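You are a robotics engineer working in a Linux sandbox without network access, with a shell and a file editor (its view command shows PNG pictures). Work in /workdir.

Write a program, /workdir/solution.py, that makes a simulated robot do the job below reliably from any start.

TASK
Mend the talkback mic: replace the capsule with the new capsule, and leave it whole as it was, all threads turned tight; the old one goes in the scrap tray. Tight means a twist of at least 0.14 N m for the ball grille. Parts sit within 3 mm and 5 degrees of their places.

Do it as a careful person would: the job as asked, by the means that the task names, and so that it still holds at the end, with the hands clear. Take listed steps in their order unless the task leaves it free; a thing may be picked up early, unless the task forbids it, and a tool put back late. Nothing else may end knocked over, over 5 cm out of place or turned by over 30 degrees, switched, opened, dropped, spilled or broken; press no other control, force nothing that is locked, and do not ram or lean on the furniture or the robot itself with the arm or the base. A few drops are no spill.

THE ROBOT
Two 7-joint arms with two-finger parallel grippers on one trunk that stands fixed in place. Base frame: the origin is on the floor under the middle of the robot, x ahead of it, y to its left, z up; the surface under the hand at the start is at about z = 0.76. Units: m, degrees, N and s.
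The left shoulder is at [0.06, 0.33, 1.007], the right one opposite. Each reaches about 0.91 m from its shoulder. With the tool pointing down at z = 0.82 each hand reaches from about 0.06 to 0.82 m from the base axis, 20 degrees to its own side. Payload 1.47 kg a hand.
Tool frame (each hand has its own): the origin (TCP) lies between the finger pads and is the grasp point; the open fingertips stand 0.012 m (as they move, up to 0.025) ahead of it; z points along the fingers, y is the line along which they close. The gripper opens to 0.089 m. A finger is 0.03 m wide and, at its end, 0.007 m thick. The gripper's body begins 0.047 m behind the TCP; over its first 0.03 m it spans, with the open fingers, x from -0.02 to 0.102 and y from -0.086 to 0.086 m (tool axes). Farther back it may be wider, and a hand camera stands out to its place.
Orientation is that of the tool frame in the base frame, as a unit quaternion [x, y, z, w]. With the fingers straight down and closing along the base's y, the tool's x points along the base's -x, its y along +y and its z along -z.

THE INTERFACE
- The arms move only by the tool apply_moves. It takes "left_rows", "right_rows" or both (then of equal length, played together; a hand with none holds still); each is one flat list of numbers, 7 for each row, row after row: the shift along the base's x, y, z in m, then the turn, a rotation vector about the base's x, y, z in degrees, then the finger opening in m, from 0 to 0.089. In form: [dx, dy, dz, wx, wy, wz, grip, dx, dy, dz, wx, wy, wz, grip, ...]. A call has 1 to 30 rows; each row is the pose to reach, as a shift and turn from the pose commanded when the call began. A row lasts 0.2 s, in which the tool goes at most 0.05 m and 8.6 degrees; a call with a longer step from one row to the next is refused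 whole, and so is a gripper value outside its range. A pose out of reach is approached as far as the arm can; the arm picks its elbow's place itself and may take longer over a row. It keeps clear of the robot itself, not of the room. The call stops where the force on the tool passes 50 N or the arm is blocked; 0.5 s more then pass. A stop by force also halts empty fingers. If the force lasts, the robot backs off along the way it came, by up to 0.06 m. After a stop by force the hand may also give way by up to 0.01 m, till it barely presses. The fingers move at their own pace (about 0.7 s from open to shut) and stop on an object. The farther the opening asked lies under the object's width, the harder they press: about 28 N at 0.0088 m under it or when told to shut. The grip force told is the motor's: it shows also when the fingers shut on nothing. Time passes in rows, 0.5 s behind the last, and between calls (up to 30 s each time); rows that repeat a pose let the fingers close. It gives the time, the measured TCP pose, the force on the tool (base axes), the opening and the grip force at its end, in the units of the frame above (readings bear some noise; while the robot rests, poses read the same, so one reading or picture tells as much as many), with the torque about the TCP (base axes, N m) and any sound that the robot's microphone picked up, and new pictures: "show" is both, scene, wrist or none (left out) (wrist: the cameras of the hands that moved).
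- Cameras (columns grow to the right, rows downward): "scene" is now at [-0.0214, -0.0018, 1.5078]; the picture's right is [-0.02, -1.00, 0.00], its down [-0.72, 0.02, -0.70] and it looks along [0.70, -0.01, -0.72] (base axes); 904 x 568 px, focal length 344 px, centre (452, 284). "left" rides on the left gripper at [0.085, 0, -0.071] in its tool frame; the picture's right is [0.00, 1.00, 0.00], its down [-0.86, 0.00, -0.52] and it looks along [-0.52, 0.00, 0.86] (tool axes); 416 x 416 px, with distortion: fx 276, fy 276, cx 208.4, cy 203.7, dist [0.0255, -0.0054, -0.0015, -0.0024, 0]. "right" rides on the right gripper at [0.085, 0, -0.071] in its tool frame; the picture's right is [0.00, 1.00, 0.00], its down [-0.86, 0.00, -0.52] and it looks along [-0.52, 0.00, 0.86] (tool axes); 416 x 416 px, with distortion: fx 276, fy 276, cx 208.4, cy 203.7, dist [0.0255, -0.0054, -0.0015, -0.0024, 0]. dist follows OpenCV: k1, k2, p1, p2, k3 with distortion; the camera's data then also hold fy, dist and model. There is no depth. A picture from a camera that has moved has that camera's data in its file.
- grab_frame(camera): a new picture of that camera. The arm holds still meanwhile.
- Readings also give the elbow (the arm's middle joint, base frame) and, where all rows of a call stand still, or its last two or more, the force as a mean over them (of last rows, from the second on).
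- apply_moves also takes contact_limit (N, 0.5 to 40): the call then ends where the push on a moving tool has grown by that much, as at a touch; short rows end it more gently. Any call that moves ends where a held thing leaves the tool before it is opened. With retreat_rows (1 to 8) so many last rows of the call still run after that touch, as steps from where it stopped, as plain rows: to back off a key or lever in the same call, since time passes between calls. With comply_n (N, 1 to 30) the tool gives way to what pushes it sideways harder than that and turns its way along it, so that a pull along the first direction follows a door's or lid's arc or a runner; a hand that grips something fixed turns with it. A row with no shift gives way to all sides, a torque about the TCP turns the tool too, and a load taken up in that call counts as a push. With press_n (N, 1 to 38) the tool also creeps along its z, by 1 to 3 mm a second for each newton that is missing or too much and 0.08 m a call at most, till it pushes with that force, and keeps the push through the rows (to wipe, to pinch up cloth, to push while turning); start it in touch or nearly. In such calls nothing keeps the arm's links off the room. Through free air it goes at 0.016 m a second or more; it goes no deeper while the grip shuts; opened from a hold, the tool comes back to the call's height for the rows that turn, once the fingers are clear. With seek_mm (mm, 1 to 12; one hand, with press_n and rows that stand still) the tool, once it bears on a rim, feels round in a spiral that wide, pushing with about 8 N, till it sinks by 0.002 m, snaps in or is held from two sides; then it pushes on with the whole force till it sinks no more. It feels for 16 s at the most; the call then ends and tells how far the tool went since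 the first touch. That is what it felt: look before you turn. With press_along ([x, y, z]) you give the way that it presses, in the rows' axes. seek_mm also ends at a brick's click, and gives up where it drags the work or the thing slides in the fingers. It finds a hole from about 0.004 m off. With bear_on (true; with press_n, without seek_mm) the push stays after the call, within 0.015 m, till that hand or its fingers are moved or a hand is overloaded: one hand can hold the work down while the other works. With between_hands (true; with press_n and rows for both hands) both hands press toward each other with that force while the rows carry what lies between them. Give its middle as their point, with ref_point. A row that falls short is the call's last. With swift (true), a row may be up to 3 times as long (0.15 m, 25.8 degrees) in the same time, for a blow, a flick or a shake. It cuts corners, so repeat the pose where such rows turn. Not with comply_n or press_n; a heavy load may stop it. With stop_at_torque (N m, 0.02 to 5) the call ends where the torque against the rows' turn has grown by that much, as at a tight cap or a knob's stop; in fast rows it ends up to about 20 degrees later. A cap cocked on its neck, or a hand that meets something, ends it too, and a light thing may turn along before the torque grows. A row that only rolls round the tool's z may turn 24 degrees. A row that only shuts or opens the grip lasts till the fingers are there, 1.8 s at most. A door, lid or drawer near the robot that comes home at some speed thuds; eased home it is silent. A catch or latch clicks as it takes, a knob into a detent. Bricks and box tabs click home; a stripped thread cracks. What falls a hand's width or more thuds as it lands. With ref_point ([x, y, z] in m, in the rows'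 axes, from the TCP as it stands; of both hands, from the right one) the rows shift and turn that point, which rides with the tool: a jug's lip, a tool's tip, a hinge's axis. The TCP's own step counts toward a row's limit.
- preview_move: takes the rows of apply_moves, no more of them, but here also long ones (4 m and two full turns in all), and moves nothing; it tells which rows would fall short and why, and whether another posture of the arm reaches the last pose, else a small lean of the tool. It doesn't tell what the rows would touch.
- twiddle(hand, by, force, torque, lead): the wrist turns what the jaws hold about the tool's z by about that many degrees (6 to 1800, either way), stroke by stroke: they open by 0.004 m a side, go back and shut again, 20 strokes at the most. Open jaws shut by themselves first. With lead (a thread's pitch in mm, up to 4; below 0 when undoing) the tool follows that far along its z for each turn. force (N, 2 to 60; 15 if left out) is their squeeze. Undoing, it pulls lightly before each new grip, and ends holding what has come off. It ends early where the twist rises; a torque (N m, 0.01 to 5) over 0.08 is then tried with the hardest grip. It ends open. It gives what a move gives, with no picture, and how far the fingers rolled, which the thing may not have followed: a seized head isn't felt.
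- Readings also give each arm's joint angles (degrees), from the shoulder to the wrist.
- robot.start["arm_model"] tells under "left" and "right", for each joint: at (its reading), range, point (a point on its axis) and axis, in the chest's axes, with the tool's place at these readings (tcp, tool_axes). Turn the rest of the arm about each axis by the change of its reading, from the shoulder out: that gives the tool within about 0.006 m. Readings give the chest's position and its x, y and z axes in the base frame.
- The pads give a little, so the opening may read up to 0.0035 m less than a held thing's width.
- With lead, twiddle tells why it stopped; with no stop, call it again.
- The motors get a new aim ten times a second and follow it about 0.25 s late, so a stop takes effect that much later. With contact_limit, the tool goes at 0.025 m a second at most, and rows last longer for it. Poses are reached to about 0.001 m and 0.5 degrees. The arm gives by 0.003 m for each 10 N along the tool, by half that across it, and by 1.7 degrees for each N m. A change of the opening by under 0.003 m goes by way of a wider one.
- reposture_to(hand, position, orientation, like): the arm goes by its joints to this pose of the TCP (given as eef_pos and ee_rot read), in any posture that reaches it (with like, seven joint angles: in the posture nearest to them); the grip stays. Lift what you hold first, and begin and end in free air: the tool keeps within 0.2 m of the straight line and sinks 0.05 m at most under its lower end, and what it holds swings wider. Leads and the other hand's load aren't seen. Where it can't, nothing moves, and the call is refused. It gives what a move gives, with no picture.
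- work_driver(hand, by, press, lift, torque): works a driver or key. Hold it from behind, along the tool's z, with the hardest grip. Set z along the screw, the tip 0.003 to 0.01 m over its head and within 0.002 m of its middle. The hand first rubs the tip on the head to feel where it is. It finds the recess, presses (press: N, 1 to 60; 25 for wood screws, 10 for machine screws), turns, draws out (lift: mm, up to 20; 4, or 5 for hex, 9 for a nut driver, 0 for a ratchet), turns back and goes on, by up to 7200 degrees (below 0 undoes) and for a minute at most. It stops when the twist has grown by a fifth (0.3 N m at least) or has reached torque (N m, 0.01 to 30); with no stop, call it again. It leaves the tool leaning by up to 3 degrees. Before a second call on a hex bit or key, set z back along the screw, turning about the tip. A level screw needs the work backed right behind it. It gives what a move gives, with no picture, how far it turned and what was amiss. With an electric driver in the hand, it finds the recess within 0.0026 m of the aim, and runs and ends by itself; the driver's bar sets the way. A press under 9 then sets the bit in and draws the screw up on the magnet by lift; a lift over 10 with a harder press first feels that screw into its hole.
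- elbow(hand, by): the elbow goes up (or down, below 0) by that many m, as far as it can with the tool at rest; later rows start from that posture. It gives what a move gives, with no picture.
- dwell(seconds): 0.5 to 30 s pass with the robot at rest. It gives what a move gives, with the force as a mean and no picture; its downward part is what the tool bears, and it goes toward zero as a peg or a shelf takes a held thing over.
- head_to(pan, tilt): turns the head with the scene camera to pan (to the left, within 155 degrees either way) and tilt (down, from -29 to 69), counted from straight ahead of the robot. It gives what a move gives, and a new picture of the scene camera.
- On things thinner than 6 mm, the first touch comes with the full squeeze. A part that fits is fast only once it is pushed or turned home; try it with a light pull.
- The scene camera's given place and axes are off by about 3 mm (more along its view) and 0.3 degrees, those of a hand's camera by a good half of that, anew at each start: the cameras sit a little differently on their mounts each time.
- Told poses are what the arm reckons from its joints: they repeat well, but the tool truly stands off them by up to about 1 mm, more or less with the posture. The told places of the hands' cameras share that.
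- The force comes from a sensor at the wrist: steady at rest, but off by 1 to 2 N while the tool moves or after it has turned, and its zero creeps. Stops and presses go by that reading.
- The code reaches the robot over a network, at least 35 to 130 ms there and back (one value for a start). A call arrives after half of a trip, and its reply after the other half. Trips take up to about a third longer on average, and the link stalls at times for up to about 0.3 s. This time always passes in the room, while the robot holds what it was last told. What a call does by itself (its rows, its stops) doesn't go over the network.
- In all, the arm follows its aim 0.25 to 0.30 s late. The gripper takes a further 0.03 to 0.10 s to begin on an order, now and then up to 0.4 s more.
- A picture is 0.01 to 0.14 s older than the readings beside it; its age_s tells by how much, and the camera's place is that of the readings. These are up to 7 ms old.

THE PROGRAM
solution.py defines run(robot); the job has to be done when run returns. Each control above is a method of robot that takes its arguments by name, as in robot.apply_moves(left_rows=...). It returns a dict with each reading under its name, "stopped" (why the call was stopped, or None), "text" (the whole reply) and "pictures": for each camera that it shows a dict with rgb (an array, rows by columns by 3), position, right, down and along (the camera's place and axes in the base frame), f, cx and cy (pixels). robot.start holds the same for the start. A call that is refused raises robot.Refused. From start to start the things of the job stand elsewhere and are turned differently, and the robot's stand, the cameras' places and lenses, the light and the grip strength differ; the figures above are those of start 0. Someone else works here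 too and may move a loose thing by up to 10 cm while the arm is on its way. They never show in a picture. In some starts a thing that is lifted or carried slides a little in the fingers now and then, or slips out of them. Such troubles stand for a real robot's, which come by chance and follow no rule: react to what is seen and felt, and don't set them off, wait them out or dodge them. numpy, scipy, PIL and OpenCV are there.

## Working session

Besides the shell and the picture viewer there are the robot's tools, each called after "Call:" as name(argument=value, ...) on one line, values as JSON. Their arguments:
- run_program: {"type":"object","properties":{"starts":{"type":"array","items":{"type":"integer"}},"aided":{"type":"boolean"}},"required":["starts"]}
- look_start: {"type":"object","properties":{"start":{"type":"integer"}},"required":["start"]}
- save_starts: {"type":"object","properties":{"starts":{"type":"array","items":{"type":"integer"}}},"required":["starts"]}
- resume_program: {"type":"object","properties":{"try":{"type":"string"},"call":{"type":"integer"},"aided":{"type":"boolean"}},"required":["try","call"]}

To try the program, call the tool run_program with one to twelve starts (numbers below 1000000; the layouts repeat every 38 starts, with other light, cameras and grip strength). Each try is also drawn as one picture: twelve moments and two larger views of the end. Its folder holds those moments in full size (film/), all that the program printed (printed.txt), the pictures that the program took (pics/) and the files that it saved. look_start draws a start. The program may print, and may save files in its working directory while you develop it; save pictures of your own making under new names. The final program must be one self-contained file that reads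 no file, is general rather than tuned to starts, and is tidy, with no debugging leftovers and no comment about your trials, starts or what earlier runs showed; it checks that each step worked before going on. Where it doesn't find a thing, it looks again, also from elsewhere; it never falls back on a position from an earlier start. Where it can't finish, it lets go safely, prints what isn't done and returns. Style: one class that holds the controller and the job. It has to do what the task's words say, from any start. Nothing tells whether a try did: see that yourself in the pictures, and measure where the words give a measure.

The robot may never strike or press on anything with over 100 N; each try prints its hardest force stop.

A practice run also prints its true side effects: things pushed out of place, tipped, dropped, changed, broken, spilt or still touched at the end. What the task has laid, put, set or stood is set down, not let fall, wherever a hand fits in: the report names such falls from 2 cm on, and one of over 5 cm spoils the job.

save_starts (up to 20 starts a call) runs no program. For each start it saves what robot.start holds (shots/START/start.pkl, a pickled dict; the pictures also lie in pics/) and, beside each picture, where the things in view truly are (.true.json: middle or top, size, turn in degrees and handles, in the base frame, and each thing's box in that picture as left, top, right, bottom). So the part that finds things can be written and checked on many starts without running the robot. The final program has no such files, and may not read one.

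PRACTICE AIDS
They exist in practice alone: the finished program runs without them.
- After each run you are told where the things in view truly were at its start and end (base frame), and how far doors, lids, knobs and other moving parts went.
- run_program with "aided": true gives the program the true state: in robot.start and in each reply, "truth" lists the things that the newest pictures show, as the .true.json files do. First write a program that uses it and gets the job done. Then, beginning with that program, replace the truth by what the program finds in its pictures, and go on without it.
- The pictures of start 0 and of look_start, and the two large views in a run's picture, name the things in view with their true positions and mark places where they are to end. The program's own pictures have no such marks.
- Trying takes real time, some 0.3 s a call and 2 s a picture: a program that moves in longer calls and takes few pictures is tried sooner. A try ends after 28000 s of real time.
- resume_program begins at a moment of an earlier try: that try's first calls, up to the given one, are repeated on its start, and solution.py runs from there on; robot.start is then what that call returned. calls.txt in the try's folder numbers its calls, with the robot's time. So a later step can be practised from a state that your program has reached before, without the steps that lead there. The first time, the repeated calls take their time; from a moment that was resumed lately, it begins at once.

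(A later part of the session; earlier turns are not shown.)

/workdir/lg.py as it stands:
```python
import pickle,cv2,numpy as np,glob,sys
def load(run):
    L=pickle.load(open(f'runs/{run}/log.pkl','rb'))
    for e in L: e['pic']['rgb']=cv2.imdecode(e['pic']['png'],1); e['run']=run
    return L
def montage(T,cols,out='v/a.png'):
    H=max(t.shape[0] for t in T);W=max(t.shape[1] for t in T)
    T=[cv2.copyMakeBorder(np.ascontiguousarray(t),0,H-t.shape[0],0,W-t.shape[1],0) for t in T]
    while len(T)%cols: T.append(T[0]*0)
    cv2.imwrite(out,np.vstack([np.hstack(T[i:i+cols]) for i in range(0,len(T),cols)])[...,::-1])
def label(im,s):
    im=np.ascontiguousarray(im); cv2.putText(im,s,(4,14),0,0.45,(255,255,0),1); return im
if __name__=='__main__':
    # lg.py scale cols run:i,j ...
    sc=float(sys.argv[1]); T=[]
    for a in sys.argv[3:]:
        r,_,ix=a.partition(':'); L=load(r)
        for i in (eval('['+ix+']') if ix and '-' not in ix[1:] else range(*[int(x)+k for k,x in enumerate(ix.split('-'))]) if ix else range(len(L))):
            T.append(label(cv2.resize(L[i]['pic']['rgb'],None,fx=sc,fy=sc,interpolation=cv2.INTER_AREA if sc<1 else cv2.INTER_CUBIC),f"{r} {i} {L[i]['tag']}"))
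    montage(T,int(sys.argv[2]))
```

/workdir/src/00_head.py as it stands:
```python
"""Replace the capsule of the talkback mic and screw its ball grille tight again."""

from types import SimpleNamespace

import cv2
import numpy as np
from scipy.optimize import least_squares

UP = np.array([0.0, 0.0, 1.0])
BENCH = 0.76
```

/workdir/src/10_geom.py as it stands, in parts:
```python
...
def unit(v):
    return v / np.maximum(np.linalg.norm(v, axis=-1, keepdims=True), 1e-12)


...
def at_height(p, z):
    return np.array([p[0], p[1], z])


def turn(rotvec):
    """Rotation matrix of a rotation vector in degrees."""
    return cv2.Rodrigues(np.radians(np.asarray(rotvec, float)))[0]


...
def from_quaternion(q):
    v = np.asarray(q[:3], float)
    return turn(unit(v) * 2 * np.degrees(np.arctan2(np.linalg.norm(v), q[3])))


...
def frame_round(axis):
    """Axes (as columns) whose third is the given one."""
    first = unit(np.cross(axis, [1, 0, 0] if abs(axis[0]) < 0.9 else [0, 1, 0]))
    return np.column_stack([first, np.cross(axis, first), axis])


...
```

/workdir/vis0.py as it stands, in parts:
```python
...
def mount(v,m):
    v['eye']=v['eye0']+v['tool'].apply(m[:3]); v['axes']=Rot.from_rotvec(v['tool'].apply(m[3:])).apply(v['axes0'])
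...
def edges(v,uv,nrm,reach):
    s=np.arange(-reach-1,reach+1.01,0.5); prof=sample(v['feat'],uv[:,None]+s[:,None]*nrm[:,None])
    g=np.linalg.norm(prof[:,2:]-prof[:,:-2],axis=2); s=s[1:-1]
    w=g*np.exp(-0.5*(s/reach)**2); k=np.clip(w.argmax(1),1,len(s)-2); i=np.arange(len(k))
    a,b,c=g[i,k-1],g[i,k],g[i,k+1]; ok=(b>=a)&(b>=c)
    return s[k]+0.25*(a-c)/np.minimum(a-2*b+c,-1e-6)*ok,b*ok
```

View /workdir/v/b.png

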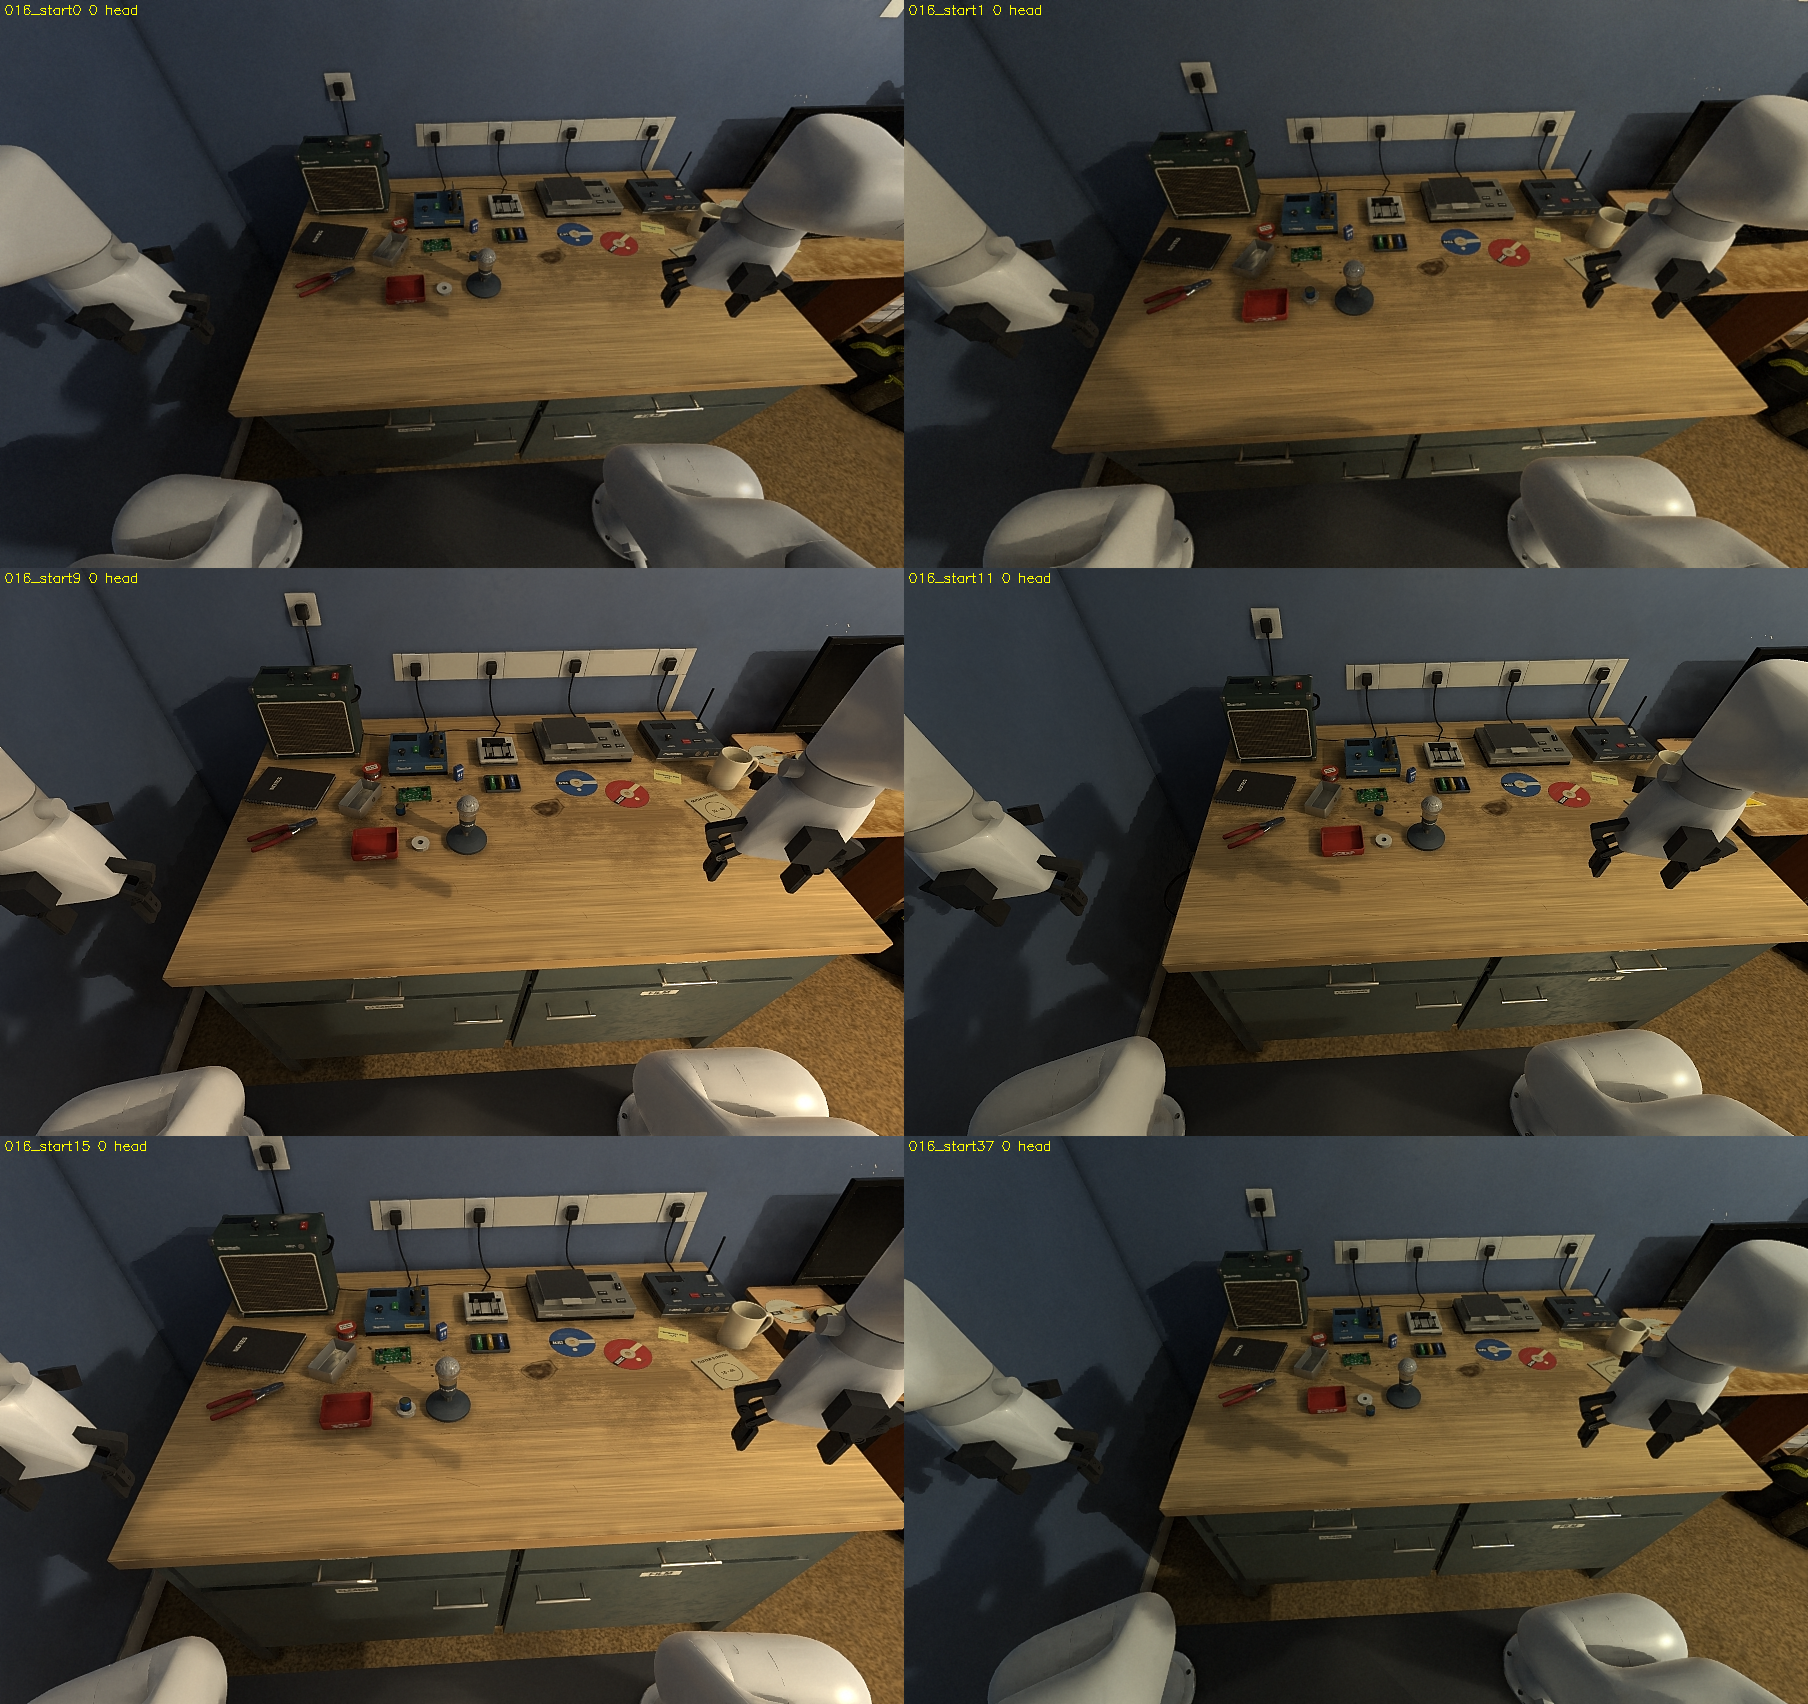

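View /workdir/v/a.png

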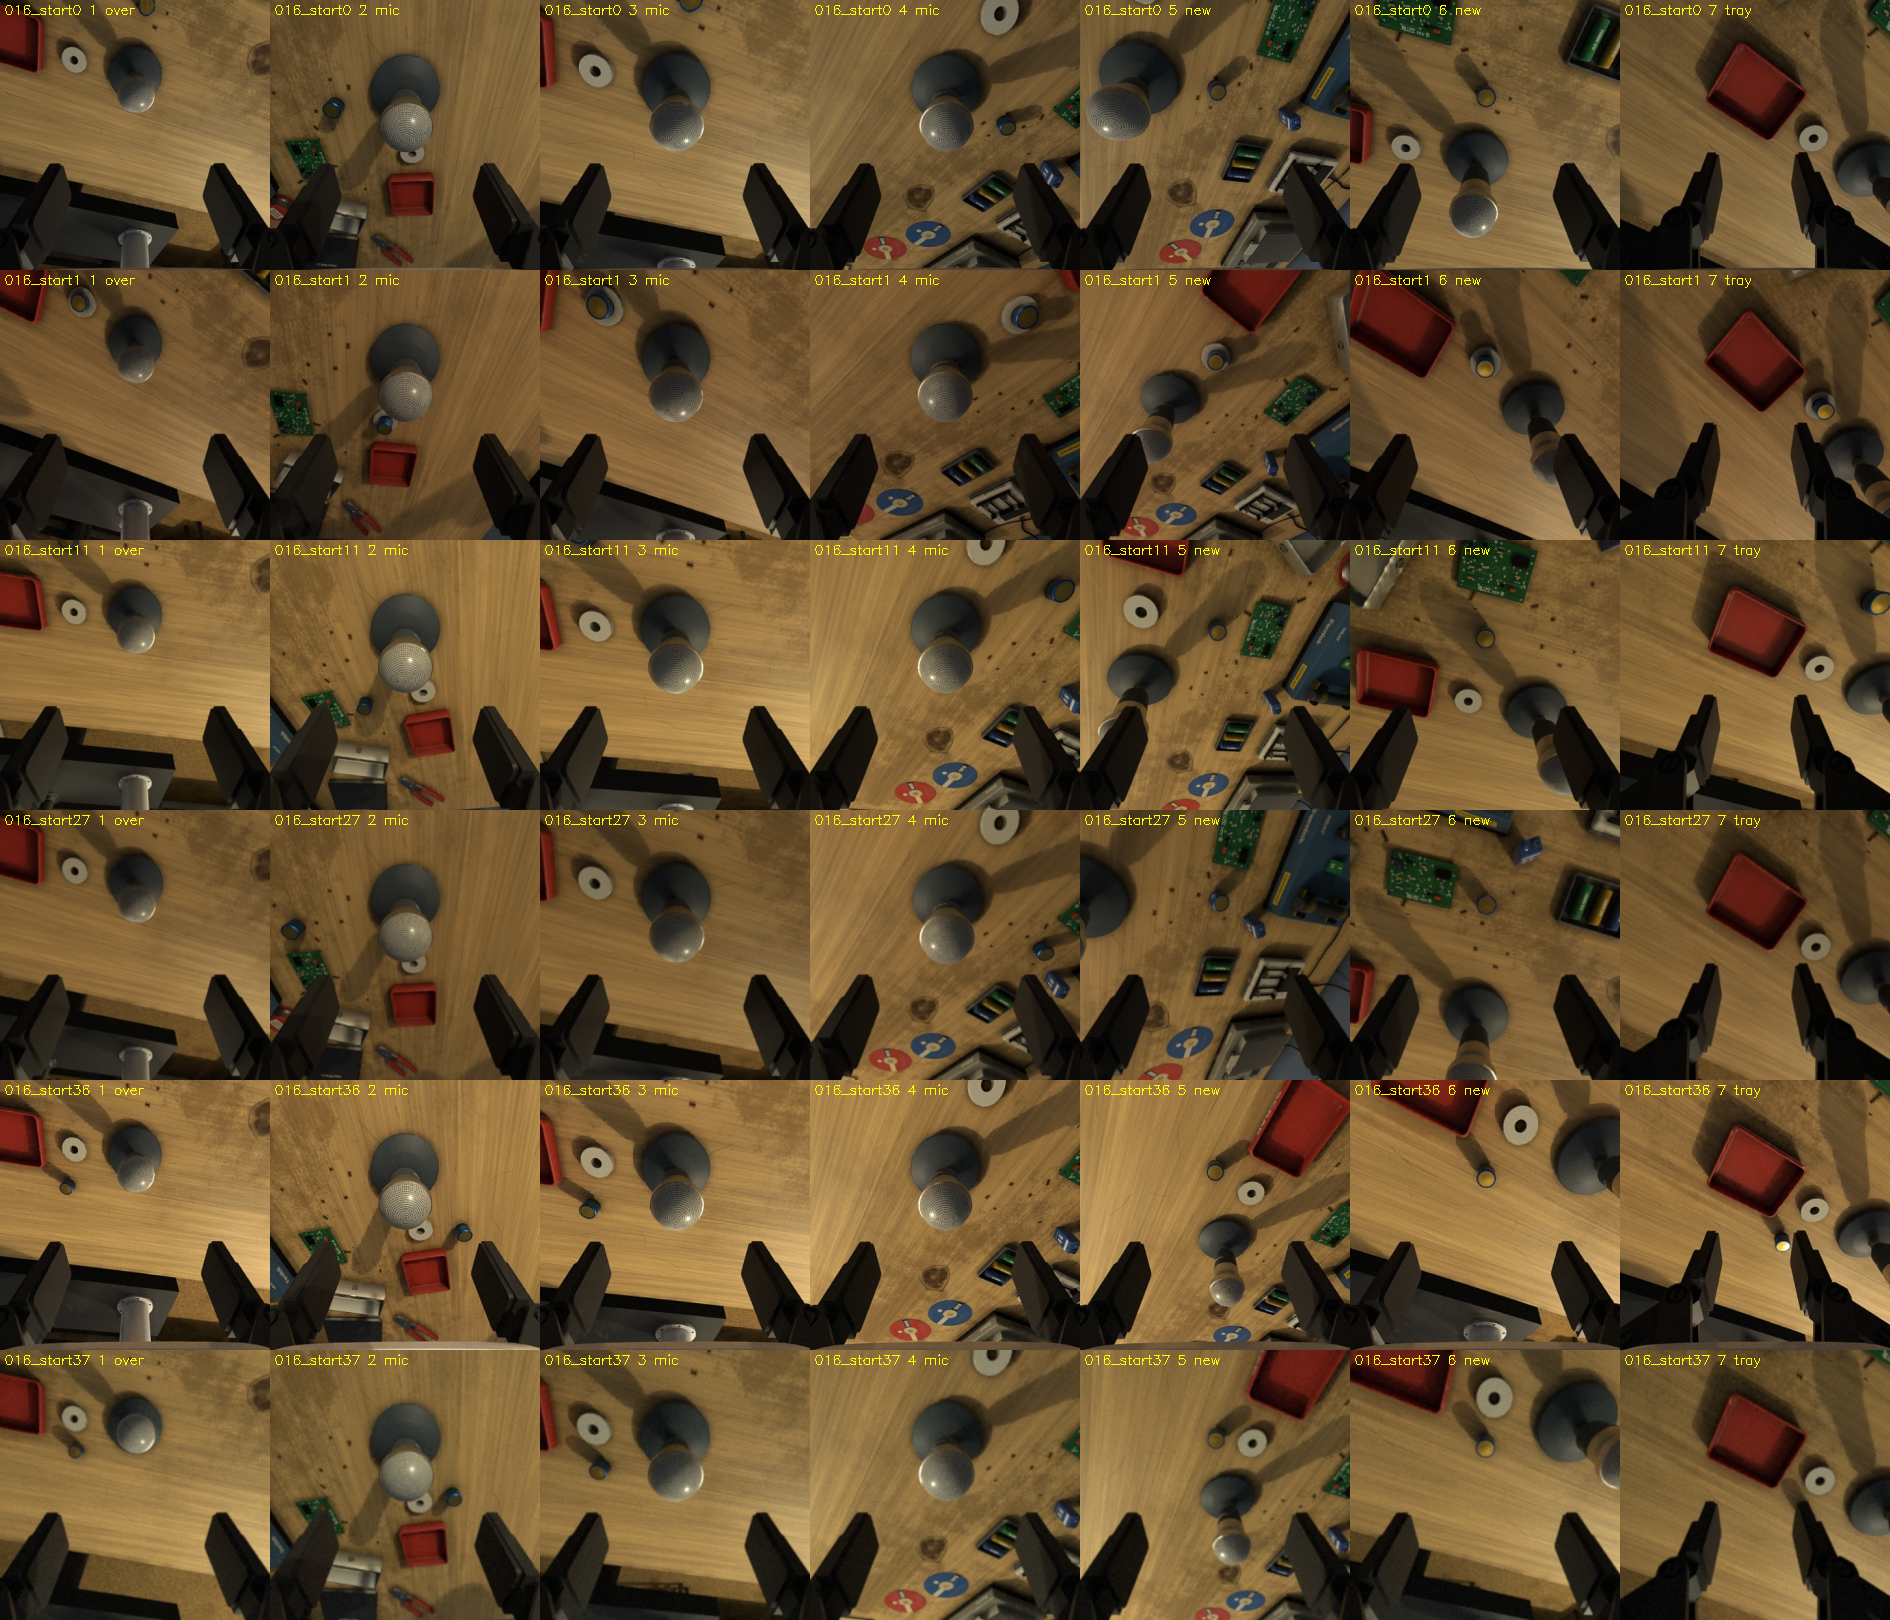

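```bash
cd /workdir && cat > src/20_cam.py <<'EOF'

# ---------------------------------------------------------------- cameras

def make_view(picture, tool_axes):
    """A picture with its camera; colours are relative to the wood of the bench."""
    rgb = cv2.GaussianBlur(picture["rgb"].astype(np.float32), (0, 0), 0.7)
    red, green, blue = rgb.transpose(2, 0, 1) + 1
    woody = (red > 50) & (red < 250) & (abs(green / red - 0.73) < 0.18) & (blue / red < 0.6)
    wood = np.median(rgb[woody], axis=0) if woody.mean() > 0.03 else np.float32([150, 110, 55])
    colour = rgb / wood
    r, g, b = colour.transpose(2, 0, 1)
    view = SimpleNamespace(
        rgb=picture["rgb"], colour=colour, contrast=np.dstack([0.6 * r, 2 * (g - r), 0.7 * (b - r)]),
        told_eye=np.array(picture["position"]), tool_axes=tool_axes,
        told_axes=np.array([picture["right"], picture["down"], picture["along"]]),
        focal=np.array([picture["f"], picture.get("fy", picture["f"])]),
        middle=np.array([picture["cx"], picture["cy"]]), size=np.array(rgb.shape[1::-1]),
        distortion=np.array(picture.get("dist", np.zeros(5)), float))
    return remount(view, np.zeros(6))


def remount(view, mount):
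    """Correct the camera's told place by a shift (m) and a turn (degrees) in tool axes."""
    view.eye = view.told_eye + view.tool_axes @ mount[:3]
    view.axes = view.told_axes @ turn(view.tool_axes @ mount[3:]).T
    return view


def distort(view, flat):
    x, y = flat[..., 0], flat[..., 1]
    k1, k2, p1, p2, k3 = view.distortion
    rr = np.minimum(x * x + y * y, 2.0)
    gain = 1 + rr * (k1 + rr * (k2 + rr * k3))
    return np.stack([x * gain + 2 * p1 * x * y + p2 * (rr + 2 * x * x),
                     y * gain + 2 * p2 * x * y + p1 * (rr + 2 * y * y)], axis=-1)


def project(view, points):
    d = (np.asarray(points) - view.eye) @ view.axes.T
    return view.middle + view.focal * distort(view, d[..., :2] / np.maximum(d[..., 2:], 1e-3))


def rays(view, pixels):
    flat = seen = (np.asarray(pixels) - view.middle) / view.focal
    for _ in range(3):
        flat = flat + seen - distort(view, flat)
    return unit(flat @ view.axes[:2] + view.axes[2])


def on_level(view, pixels, z):
    d = rays(view, pixels)
    return view.eye + d * (z - view.eye[2]) / np.minimum(d[..., 2:], -1e-3)


def sample(image, pixels):
    """Interpolated values of an image; zero outside it."""
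    grid = np.float32(pixels).reshape(len(pixels), -1, 2)
    values = cv2.remap(image, grid[..., 0], grid[..., 1], cv2.INTER_LINEAR)
    return values.reshape(pixels.shape[:-1] + image.shape[2:])

EOF
cat > src/25_lathe.py <<'EOF'

def lathe(rows):
    """A turned part from rows of radius (mm), height (mm) and the material from there on."""
    profile = np.array([row[:2] for row in rows], float) / 1000
    materials = [row[2] for row in rows[:-1]]
    return SimpleNamespace(profile=profile, materials=materials)


def cast(shape, origin, directions):
    """Distance to the part along each ray, and the segment hit; all in the part's own axes."""
    (r0, h0), (r1, h1) = shape.profile[:-1].T, shape.profile[1:].T
    rise = np.where(abs(h1 - h0) < 1e-6, 1e-6, h1 - h0)
    slope, dz = (r1 - r0) / rise, directions[:, 2:]
    radius = r0 + slope * (origin[2] - h0)
    a = 1 - dz ** 2 - (slope * dz) ** 2
    b = (directions[:, :2] @ origin[:2])[:, None] - radius * slope * dz
    c = origin[:2] @ origin[:2] - radius ** 2
    with np.errstate(all="ignore"):
        root = np.sqrt(b * b - a * c)
        t = np.stack([(-b - root) / a, (-b + root) / a])
        along = (origin[2] + t * dz - h0) / rise
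        t = np.where((along >= 0) & (along <= 1) & (t > 0), t, np.inf).min(axis=0)
    return t.min(axis=1), t.argmin(axis=1)


def surface(shape, places):
    """Points of the part from rows of (place along the profile, angle round the axis)."""
    radius, height = (np.interp(places[:, 0], np.arange(len(column)), column)
                      for column in shape.profile.T)
    return np.column_stack([radius * np.cos(places[:, 1]), radius * np.sin(places[:, 1]), height])


def outline(shape, origin, spacing=0.002):
    """Places on the part's visible edges, and neighbours of them along these edges."""
    profile = shape.profile
    steps = np.diff(profile, axis=0)
    normals = unit(steps[:, ::-1] * [1, -1])
    facing = normals[:, 0] * np.hypot(*origin[:2])
    limit = ((profile[:-1] - [0, origin[2]]) * normals).sum(axis=1)
    rows = []
    for i in range(1, len(steps)):
        around = np.linspace(-np.pi, np.pi, int(2 * np.pi * profile[i, 0] / spacing) + 1, False)
        below, above = (facing[j] * np.cos(around) > limit[j] for j in (i - 1, i))
        marked = shape.materials[i - 1] != shape.materials[i]
        rows += [(i, t, 0, 0.01) for t in around[(below != above) | (below & above & marked)]]
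    for i in np.flatnonzero(abs(limit) < abs(facing)):
        count = max(1, round(np.linalg.norm(steps[i]) / spacing))
        rows += [(i + (k + 0.5) / count, side * np.arccos(limit[i] / facing[i]), 0.01, 0)
                 for k in range(count) for side in (-1, 1)]
    rows = np.array(rows) + [0, np.arctan2(origin[1], origin[0]), 0, 0]
    offsets = surface(shape, rows) - origin
    rows = rows[cast(shape, origin, unit(offsets))[0] > np.linalg.norm(offsets, axis=1) - 0.002]
    return rows[:, :2], rows[:, :2] + rows[:, 2:]


def find_edges(view, pixels, normals, reach):
    """Offset along each normal to the most likely edge nearby, and that edge's strength."""
    offsets = np.arange(-reach - 1, reach + 1.01, 0.5)
    line = pixels[:, None] + offsets[:, None] * normals[:, None]
    along = normals[:, None, ::-1] * [1, -1]
    values = sum(sample(view.contrast, line + k * along) for k in (-1.5, 0, 1.5)) / 3
    slope, offsets = np.linalg.norm(values[:, 2:] - values[:, :-2], axis=2), offsets[1:-1]
    best = np.clip((slope * np.exp(-0.5 * (offsets / reach) ** 2)).argmax(axis=1), 1, len(offsets) - 2)
    before, peak, after = (slope[np.arange(len(best)), best + k] for k in (-1, 0, 1))
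    is_peak = (peak >= before) & (peak >= after)
    fraction = 0.25 * (before - after) / np.minimum(before - 2 * peak + after, -1e-6)
    return offsets[best] + fraction * is_peak, peak * is_peak

EOF
cat > geo2.py <<'EOF'
import sys,pickle
exec(''.join(open('src/'+f).read() for f in('00_head.py','10_geom.py','20_cam.py','25_lathe.py')))
import lg
from scipy.sparse import lil_matrix
def arc(R,h0,a0,a1,n,m): return [(R*np.cos(a),h0+R*np.sin(a),m) for a in np.radians(np.linspace(a0,a1,n))]
P0=dict(rb=51,hb=8,rb2=49,hb2=11,rp=8.5,hp=22,hp2=35,rbody=18,hbody=53,rtop=20,hring=84,hring2=87.5,rn=16.5,rh=6.3,
  rs=6,hs=-6.5,rc=13,hk=0.0,rg=11,rcol=20,hcol=-15,rin=17.5,rlow=25.5,bl=-4,bu=4,rband=26.3,R=25.7,hR=0.)
def shapes(p):
    p=SimpleNamespace(**p)
    base=[(0,0,'base'),(p.rb,0,'base'),(p.rb,p.hb,'base'),(p.rb2,p.hb2,'base'),(p.rp,p.hp,'chrome'),(p.rp,p.hp2,'base'),(p.rbody,p.hbody,'base'),(p.rtop,p.hring,'chrome'),(p.rtop,p.hring2,'chrome')]
    neck=[(p.rn,p.hring2,'chrome'),(p.rn,96,'steel'),(p.rh,96,'black'),(p.rh,87,'black'),(0,87,'')]
    cap=[(0,-15.5,'brass'),(p.rs,-15.5,'brass'),(p.rs,p.hs,'black'),(p.rc,p.hs,'black'),(p.rc,p.hk,'blue'),(p.rc,14.5,'blue'),(p.rc-1,15.5,'blue'),(p.rg,15.5,'gold'),(0,15.5,'')]
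    gr=[(0,20,'black'),(p.rin,0.,'black'),(p.rin,-26,'chrome'),(p.rcol,-26,'chrome'),(p.rcol,p.hcol,'mesh'),(p.rlow,p.bl,'chrome'),(p.rband,p.bl,'chrome')]+[(p.rband,p.bu,'mesh')]+arc(p.R,p.hR,20,90,7,'mesh')
    return {k:lathe(v) for k,v in {'open':base+neck,'cap':cap,'gr':gr,'old':base+neck[:2]+[(r,h+102.5,m) for r,h,m in cap[3:]],'mic':base[:-1]+[(r,h+114,m) for r,h,m in gr[4:]]}.items()}
M=[0.635,-0.18,0.76]
O8=[('004/a','mic','m',UP),('004/b','mic','m',UP),('004/c','mic','m',UP),('004/d','mic','m',UP),('005/b','mic','m',UP),('007/a','mic','m',UP),('008/e','old','m2',UP),('008/f','old','m2',UP),('009/d','open','m2',UP),
 ('004/e','cap','c',UP),('004/f','cap','c',UP),('004/a','cap','c',UP),('008/e','cap','c',UP),('008/c','gr','g',UP),('008/d','gr','g',UP),('015/a','gr','g',UP),('015/b','gr','g',UP),('015/e','gr','u',-UP),('015/f','gr','u',-UP)]
POS={'m':M,'m2':M,'c':[0.571,-0.319,0.7755],'g':[0.4853,-0.1503,0.786],'u':[0.467,-0.11,0.786]}
OBS=[];cams=['8']
for f,s,k,a in O8:
    d=pickle.load(open('runs/%s_start8/%s.pkl'%tuple(f.split('/')),'rb')); OBS.append((make_view(d['pic'],from_quaternion(d['state']['right_ee_rot'])),s,k,a,0))
for st in (0,1,11,27,36,37):
    L=lg.load(f'016_start{st}'); cams.append(str(st)); T={t['name']:t['centre'] for e in L for t in e['truth'] if 'centre' in t}
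    POS[f'm{st}_']=at_height(T['talkback microphone'],0.76); POS[f'c{st}_']=at_height(T['new capsule'],0.7755 if st!=1 else 0.778)
    for i,e in enumerate(L[1:7]):
        v=make_view(e['pic'],from_quaternion(e['state']['right_ee_rot']))
        OBS.append((v,'mic',f'm{st}_',UP,len(cams)-1) if i<4 else (v,'cap',f'c{st}_',UP,len(cams)-1))
names=list(P0); pn=list(POS); nc=6*len(cams); npos=nc+2*len(pn)
x=np.zeros(npos+len(names)+2)
def unpack(x):
    return x[:nc].reshape(-1,6)*[.001,.001,.001,.1,.1,.1],{k:np.array(POS[k])+[*x[nc+2*i:nc+2+2*i]/1000,0] for i,k in enumerate(pn)},{k:P0[k]+x[npos+i] for i,k in enumerate(names)}
if __name__=='__main__':
  for it,reach in enumerate([8,6,4,3,2,2,2]):
    m,pos,par=unpack(x); S=shapes(par); data=[]
    for v,s,k,a,ci in OBS:
        remount(v,m[ci]); F=frame_round(a); c,T=outline(S[s],(v.eye-pos[k])@F,0.003)
        uv=project(v,pos[k]+surface(S[s],c)@F.T); t=unit(project(v,pos[k]+surface(S[s],T)@F.T)-uv); n=t[:,::-1]*[1,-1]
        e,g=find_edges(v,uv,n,reach); ok=(g>0.04)&(uv>5).all(1)&(uv<410).all(1)
        data.append((c[ok],(uv+e[:,None]*n)[ok],n[ok],F))
    def res(x):
        m,pos,par=unpack(x); S=shapes(par); out=[]
        for (v,s,k,a,ci),(c,uv,n,F) in zip(OBS,data):
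            remount(v,m[ci]); out.append(((project(v,pos[k]+surface(S[s],c)@F.T)+x[-2:]-uv)*n).sum(1))
        return np.r_[np.concatenate(out),x[:nc]*0.3,x[npos:-2]*(10 if it<2 else 0.3)]
    r0=res(x)
    for k in range(4):
        r=res(x); J=np.array([(res(x+1e-3*e)-r)/1e-3 for e in np.eye(len(x))]).T
        w=1/(1+(r/max(0.5,reach/4))**2); w[-(nc+len(names)):]=1
        x=x-np.linalg.solve(J.T@(J*w[:,None])+1e-6*np.eye(len(x)),J.T@(w*r))
    print(it,np.median(abs(res(x))),x[-2:])
  m,pos,par=unpack(x); np.set_printoptions(precision=2,suppress=True)
  print(m*[1000,1000,1000,1,1,1]); print({k:tuple(np.round((v-POS[k])[:2]*1000,1).tolist()) for k,v in pos.items()}); print({k:round(float(v),1) for k,v in par.items()})
  pickle.dump(x,open('geo2.pkl','wb'))
  S=shapes(par); T=[]
  for v,s,k,a,ci in [OBS[i] for i in (3,4,7,8,10,13,17,20,21,23,50,53)]:
    remount(v,m[ci]); F=frame_round(a); c,_=outline(S[s],(v.eye-pos[k])@F); uv=project(v,pos[k]+surface(S[s],c)@F.T)+x[-2:]
    u0=(uv.min(0)+uv.max(0))/2; sc=400/np.ptp(uv,axis=0).max(); A=np.array([[sc,0,220-sc*u0[0]],[0,sc,220-sc*u0[1]]])
    im=cv2.warpAffine(np.clip(v.rgb*1.4,0,255).astype(np.uint8),A,(440,440),flags=cv2.INTER_CUBIC)
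    for u in uv@A[:,:2].T+A[:,2]: cv2.circle(im,tuple(np.round(u).astype(int)),1,(0,255,0),-1)
    T.append(im)
  lg.montage(T,4)
EOF
time python geo2.py
```

```text
0 0.6647049279387408 [1.5754953 1.1693959]
1 0.5639831635072311 [1.49361227 0.46951483]
2 0.4453420672123388 [1.06168854 0.48187104]
3 0.35523769553208134 [1.05351924 0.04357933]
4 0.3037256004538576 [ 0.51787119 -0.01173685]
5 0.2615911608666775 [ 0.57087308 -0.42596684]
6 0.2578639766808527 [ 0.75126685 -0.38832355]
[[ 0.04  1.53  5.87 -0.1  -0.04  0.49]
 [ 1.69 -0.89 -1.7  -0.22  0.09  0.01]
 [ 0.13 -0.22 -0.17 -0.28  0.14  0.  ]
 [ 1.16  0.42  1.26 -0.06  0.11 -0.01]
 [ 1.08  0.33  0.72  0.02  0.09 -0.01]
 [ 1.64 -0.51 -3.55 -0.41 -0.01  0.02]
 [-0.11 -0.21 -0.09 -0.27 -0.05 -0.06]]
{'m': (0.6, 0.6), 'm2': (0.9, 0.5), 'c': (-0.2, 0.3), 'g': (-0.2, 0.6), 'u': (1.9, 0.0), 'm0_': (0.8, -0.5), 'c0_': (0.2, -0.8), 'm1_': (-0.5, -0.7), 'c1_': (-0.6, -0.3), 'm11_': (-0.2, -0.4), 'c11_': (-0.7, 0.2), 'm27_': (1.4, -0.2), 'c27_': (2.4, -0.4), 'm36_': (0.6, -0.0), 'c36_': (1.0, -0.4), 'm37_': (-0.3, 1.6), 'c37_': (-0.7, 1.3)}
{'rb': 50.7, 'hb': 10.8, 'rb2': 49.5, 'hb2': 13.5, 'rp': 8.0, 'hp': 25.5, 'hp2': 37.8, 'rbody': 17.7, 'hbody': 51.0, 'rtop': 20.2, 'hring': 84.8, 'hring2': 86.7, 'rn': 15.8, 'rh': 7.0, 'rs': 3.8, 'hs': -5.5, 'rc': 13.1, 'hk': 1.1, 'rg': 10.0, 'rcol': 20.1, 'hcol': -13.9, 'rin': 17.7, 'rlow': 26.3, 'bl': -3.3, 'bu': 5.3, 'rband': 26.4, 'R': 25.4, 'hR': 1.6}
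real	0m22.927s
user	0m25.249s
sys	0m0.423s
```

View /workdir/v/a.png

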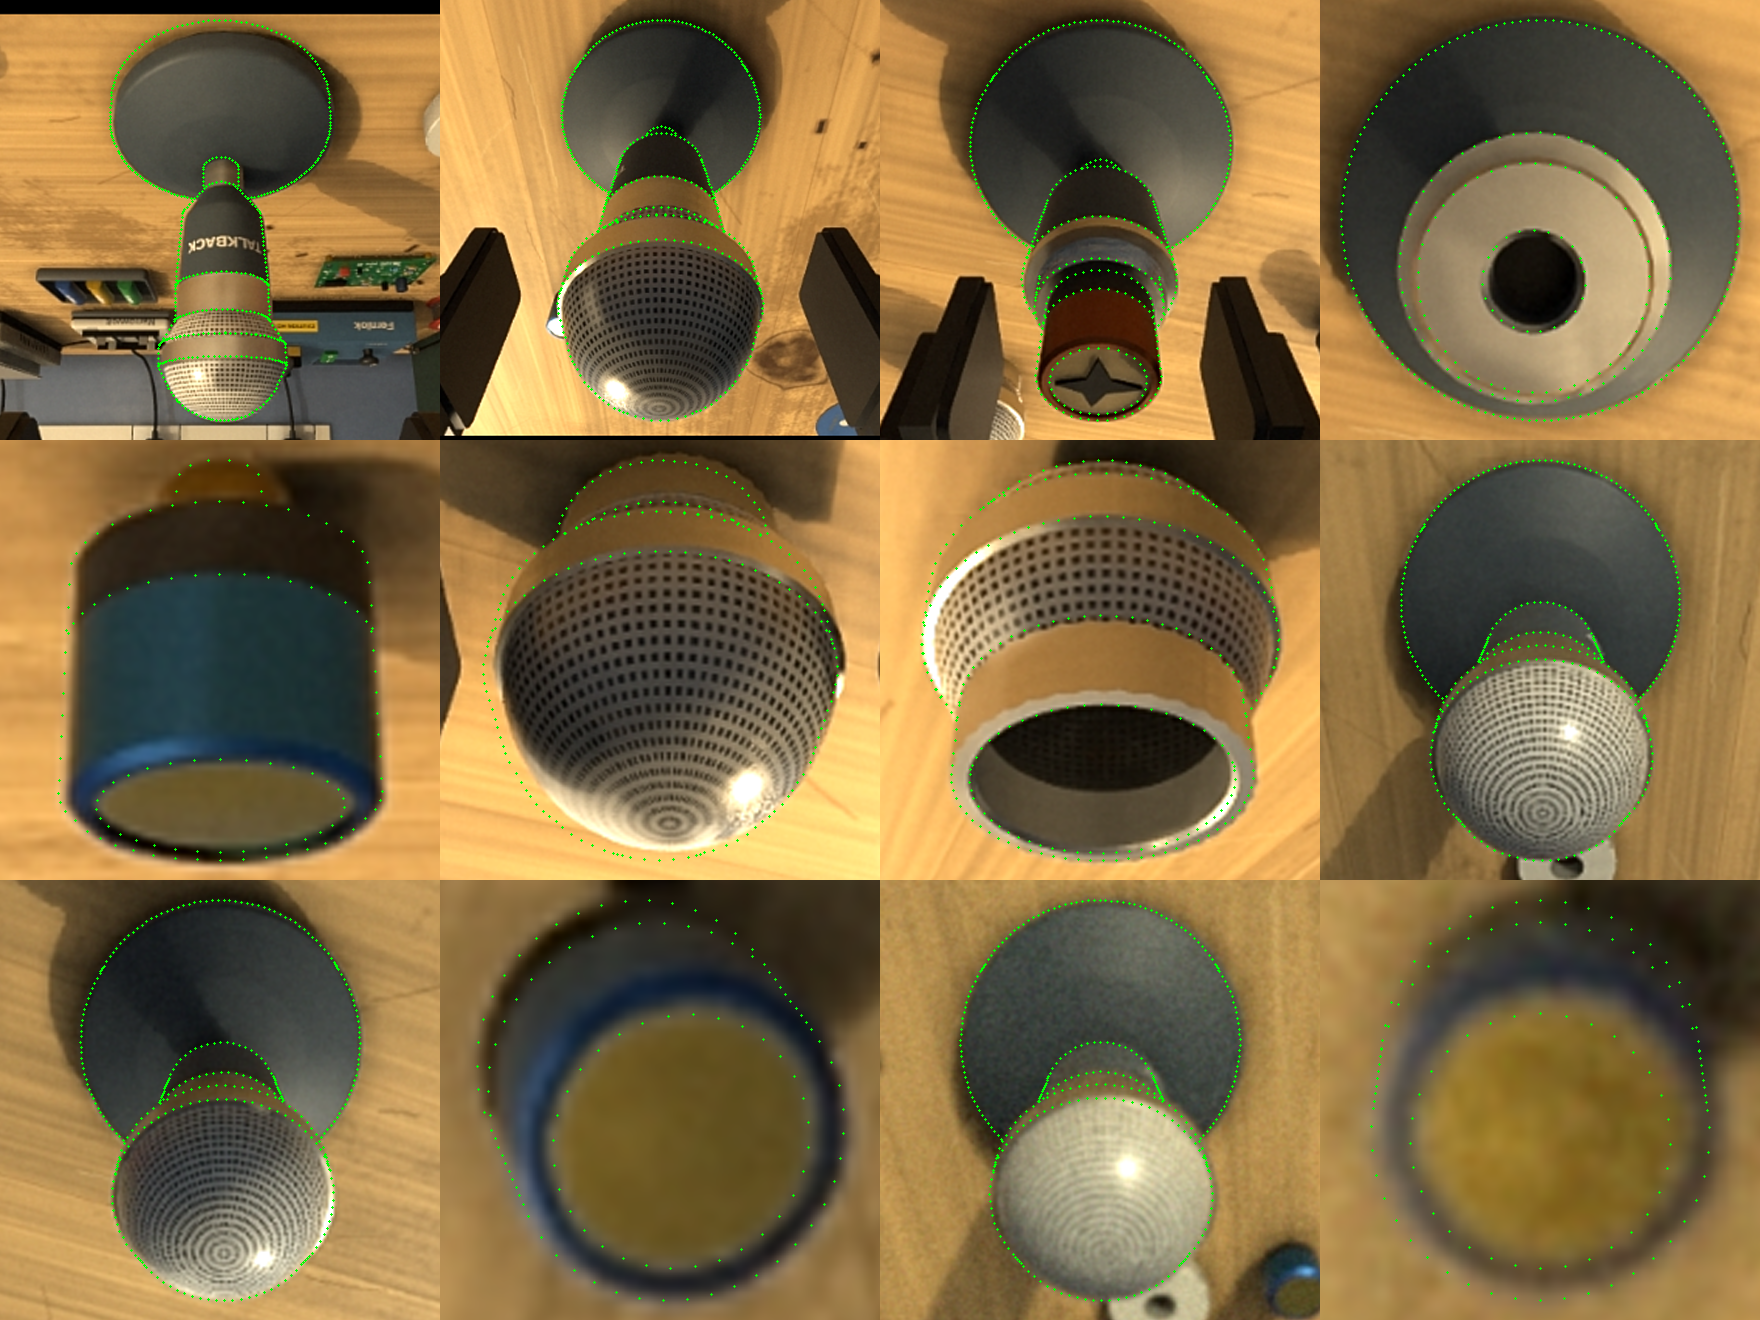

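```bash
cd /workdir && sed -i 's/+x\[-2:\]-uv/+0*x[-2:]-uv/; s/x\[npos:-2\]\*(10 if it<2 else 0.3)/x[npos:-2]*(10 if it<2 else 1.0)/; s/hb=8,rb2=49,hb2=11,rp=8.5,hp=22,hp2=35/hb=10,rb2=49.5,hb2=13,rp=8,hp=25,hp2=37/; s/hs=-6.5,rc=13,hk=0.0,rg=11/hs=-6,rc=13,hk=1.0,rg=10.3/' geo2.py && python geo2.py | tail -9 && cat > col.py <<'EOF'
exec(open('geo2.py').read().split("if __name__")[0])
x=pickle.load(open('geo2.pkl','rb')); m,pos,par=unpack(x); S=shapes(par)
import collections
D=collections.defaultdict(list)
for v,s,k,a,ci in OBS:
    remount(v,m[ci]); F=frame_round(a)
    uv=np.stack(np.meshgrid(np.arange(416),np.arange(416)),-1).reshape(-1,2).astype(float)
    t,seg=cast(S[s],(v.eye-pos[k])@F,rays(v,uv)@F); t=t.reshape(416,416); seg=seg.reshape(416,416)
    mats=np.array(S[s].materials)[seg]; mats[~np.isfinite(t)]='none'
    for q in set(mats.ravel()):
        mk=cv2.erode((mats==q).astype(np.uint8),np.ones((3,3)))>0
        if q=='none': mk[250:]=0
        c=v.colour[mk]
        name={'blue':'brown','gold':'oldtop'}.get(q,q) if s=='old' else q
        if len(c): D[name].append(c[np.random.choice(len(c),150)])
W=400;T=[]
for q in ('none','base','mesh','blue','brown','black','gold','oldtop','chrome','steel'):
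    c=np.vstack(D[q])+0.02; r,g,b=c.T
    for X,Y,lx,ly in ((np.log(g/r),np.log(b/r),(-1,1.2),(-1,2.5)),(np.log((r+g)/2),np.log(b/r),(-3,1),(-1,2.5))):
        im=np.full((W,W,3),255,np.uint8)
        f=lambda x,y:(int((x-lx[0])/(lx[1]-lx[0])*W),int(W-(y-ly[0])/(ly[1]-ly[0])*W))
        for gx in np.arange(-3,3,0.5):
            cv2.line(im,f(gx,-5),f(gx,5),(0,0,0) if gx==0 else (210,210,210)); cv2.line(im,f(-5,gx),f(5,gx),(0,0,0) if gx==0 else (210,210,210))
        for a_,b_ in zip(X,Y): cv2.circle(im,f(a_,b_),0,(200,0,0),-1)
        cv2.putText(im,q,(5,20),0,0.7,(0,0,200),2); T.append(im)
lg.montage(T,4)
EOF
python col.py
```

```text
[[-0.02  1.15  6.28  0.07 -0.15  0.41]
 [ 1.24 -0.9  -1.03 -0.02  0.04  0.01]
 [-0.46 -0.07  0.56 -0.01  0.13 -0.  ]
 [ 0.78  0.52  1.97  0.19  0.03 -0.01]
 [ 0.38 -0.01  1.54  0.2   0.08 -0.01]
 [ 1.23 -0.29 -2.9  -0.11 -0.08  0.02]
 [-1.36 -1.33  1.66 -0.23 -0.01 -0.01]]
{'m': (0.5, 0.6), 'm2': (1.1, 0.4), 'c': (-0.0, 0.3), 'g': (1.4, 0.2), 'u': (1.8, 0.1), 'm0_': (0.8, -0.5), 'c0_': (0.2, -0.7), 'm1_': (-0.5, -0.7), 'c1_': (-0.5, -0.1), 'm11_': (-0.2, -0.4), 'c11_': (-0.7, 0.2), 'm27_': (1.2, -0.2), 'c27_': (2.2, -0.2), 'm36_': (0.6, -0.1), 'c36_': (1.1, -0.3), 'm37_': (-0.6, 1.5), 'c37_': (-0.4, 1.9)}
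{'rb': 50.6, 'hb': 10.5, 'rb2': 49.1, 'hb2': 13.9, 'rp': 8.4, 'hp': 25.3, 'hp2': 37.2, 'rbody': 17.8, 'hbody': 52.2, 'rtop': 20.1, 'hring': 84.6, 'hring2': 86.7, 'rn': 16.0, 'rh': 6.5, 'rs': 5.1, 'hs': -6.0, 'rc': 13.0, 'hk': 0.9, 'rg': 10.0, 'rcol': 20.2, 'hcol': -14.1, 'rin': 17.8, 'rlow': 26.3, 'bl': -3.1, 'bu': 5.1, 'rband': 26.3, 'R': 25.7, 'hR': 0.7}
```

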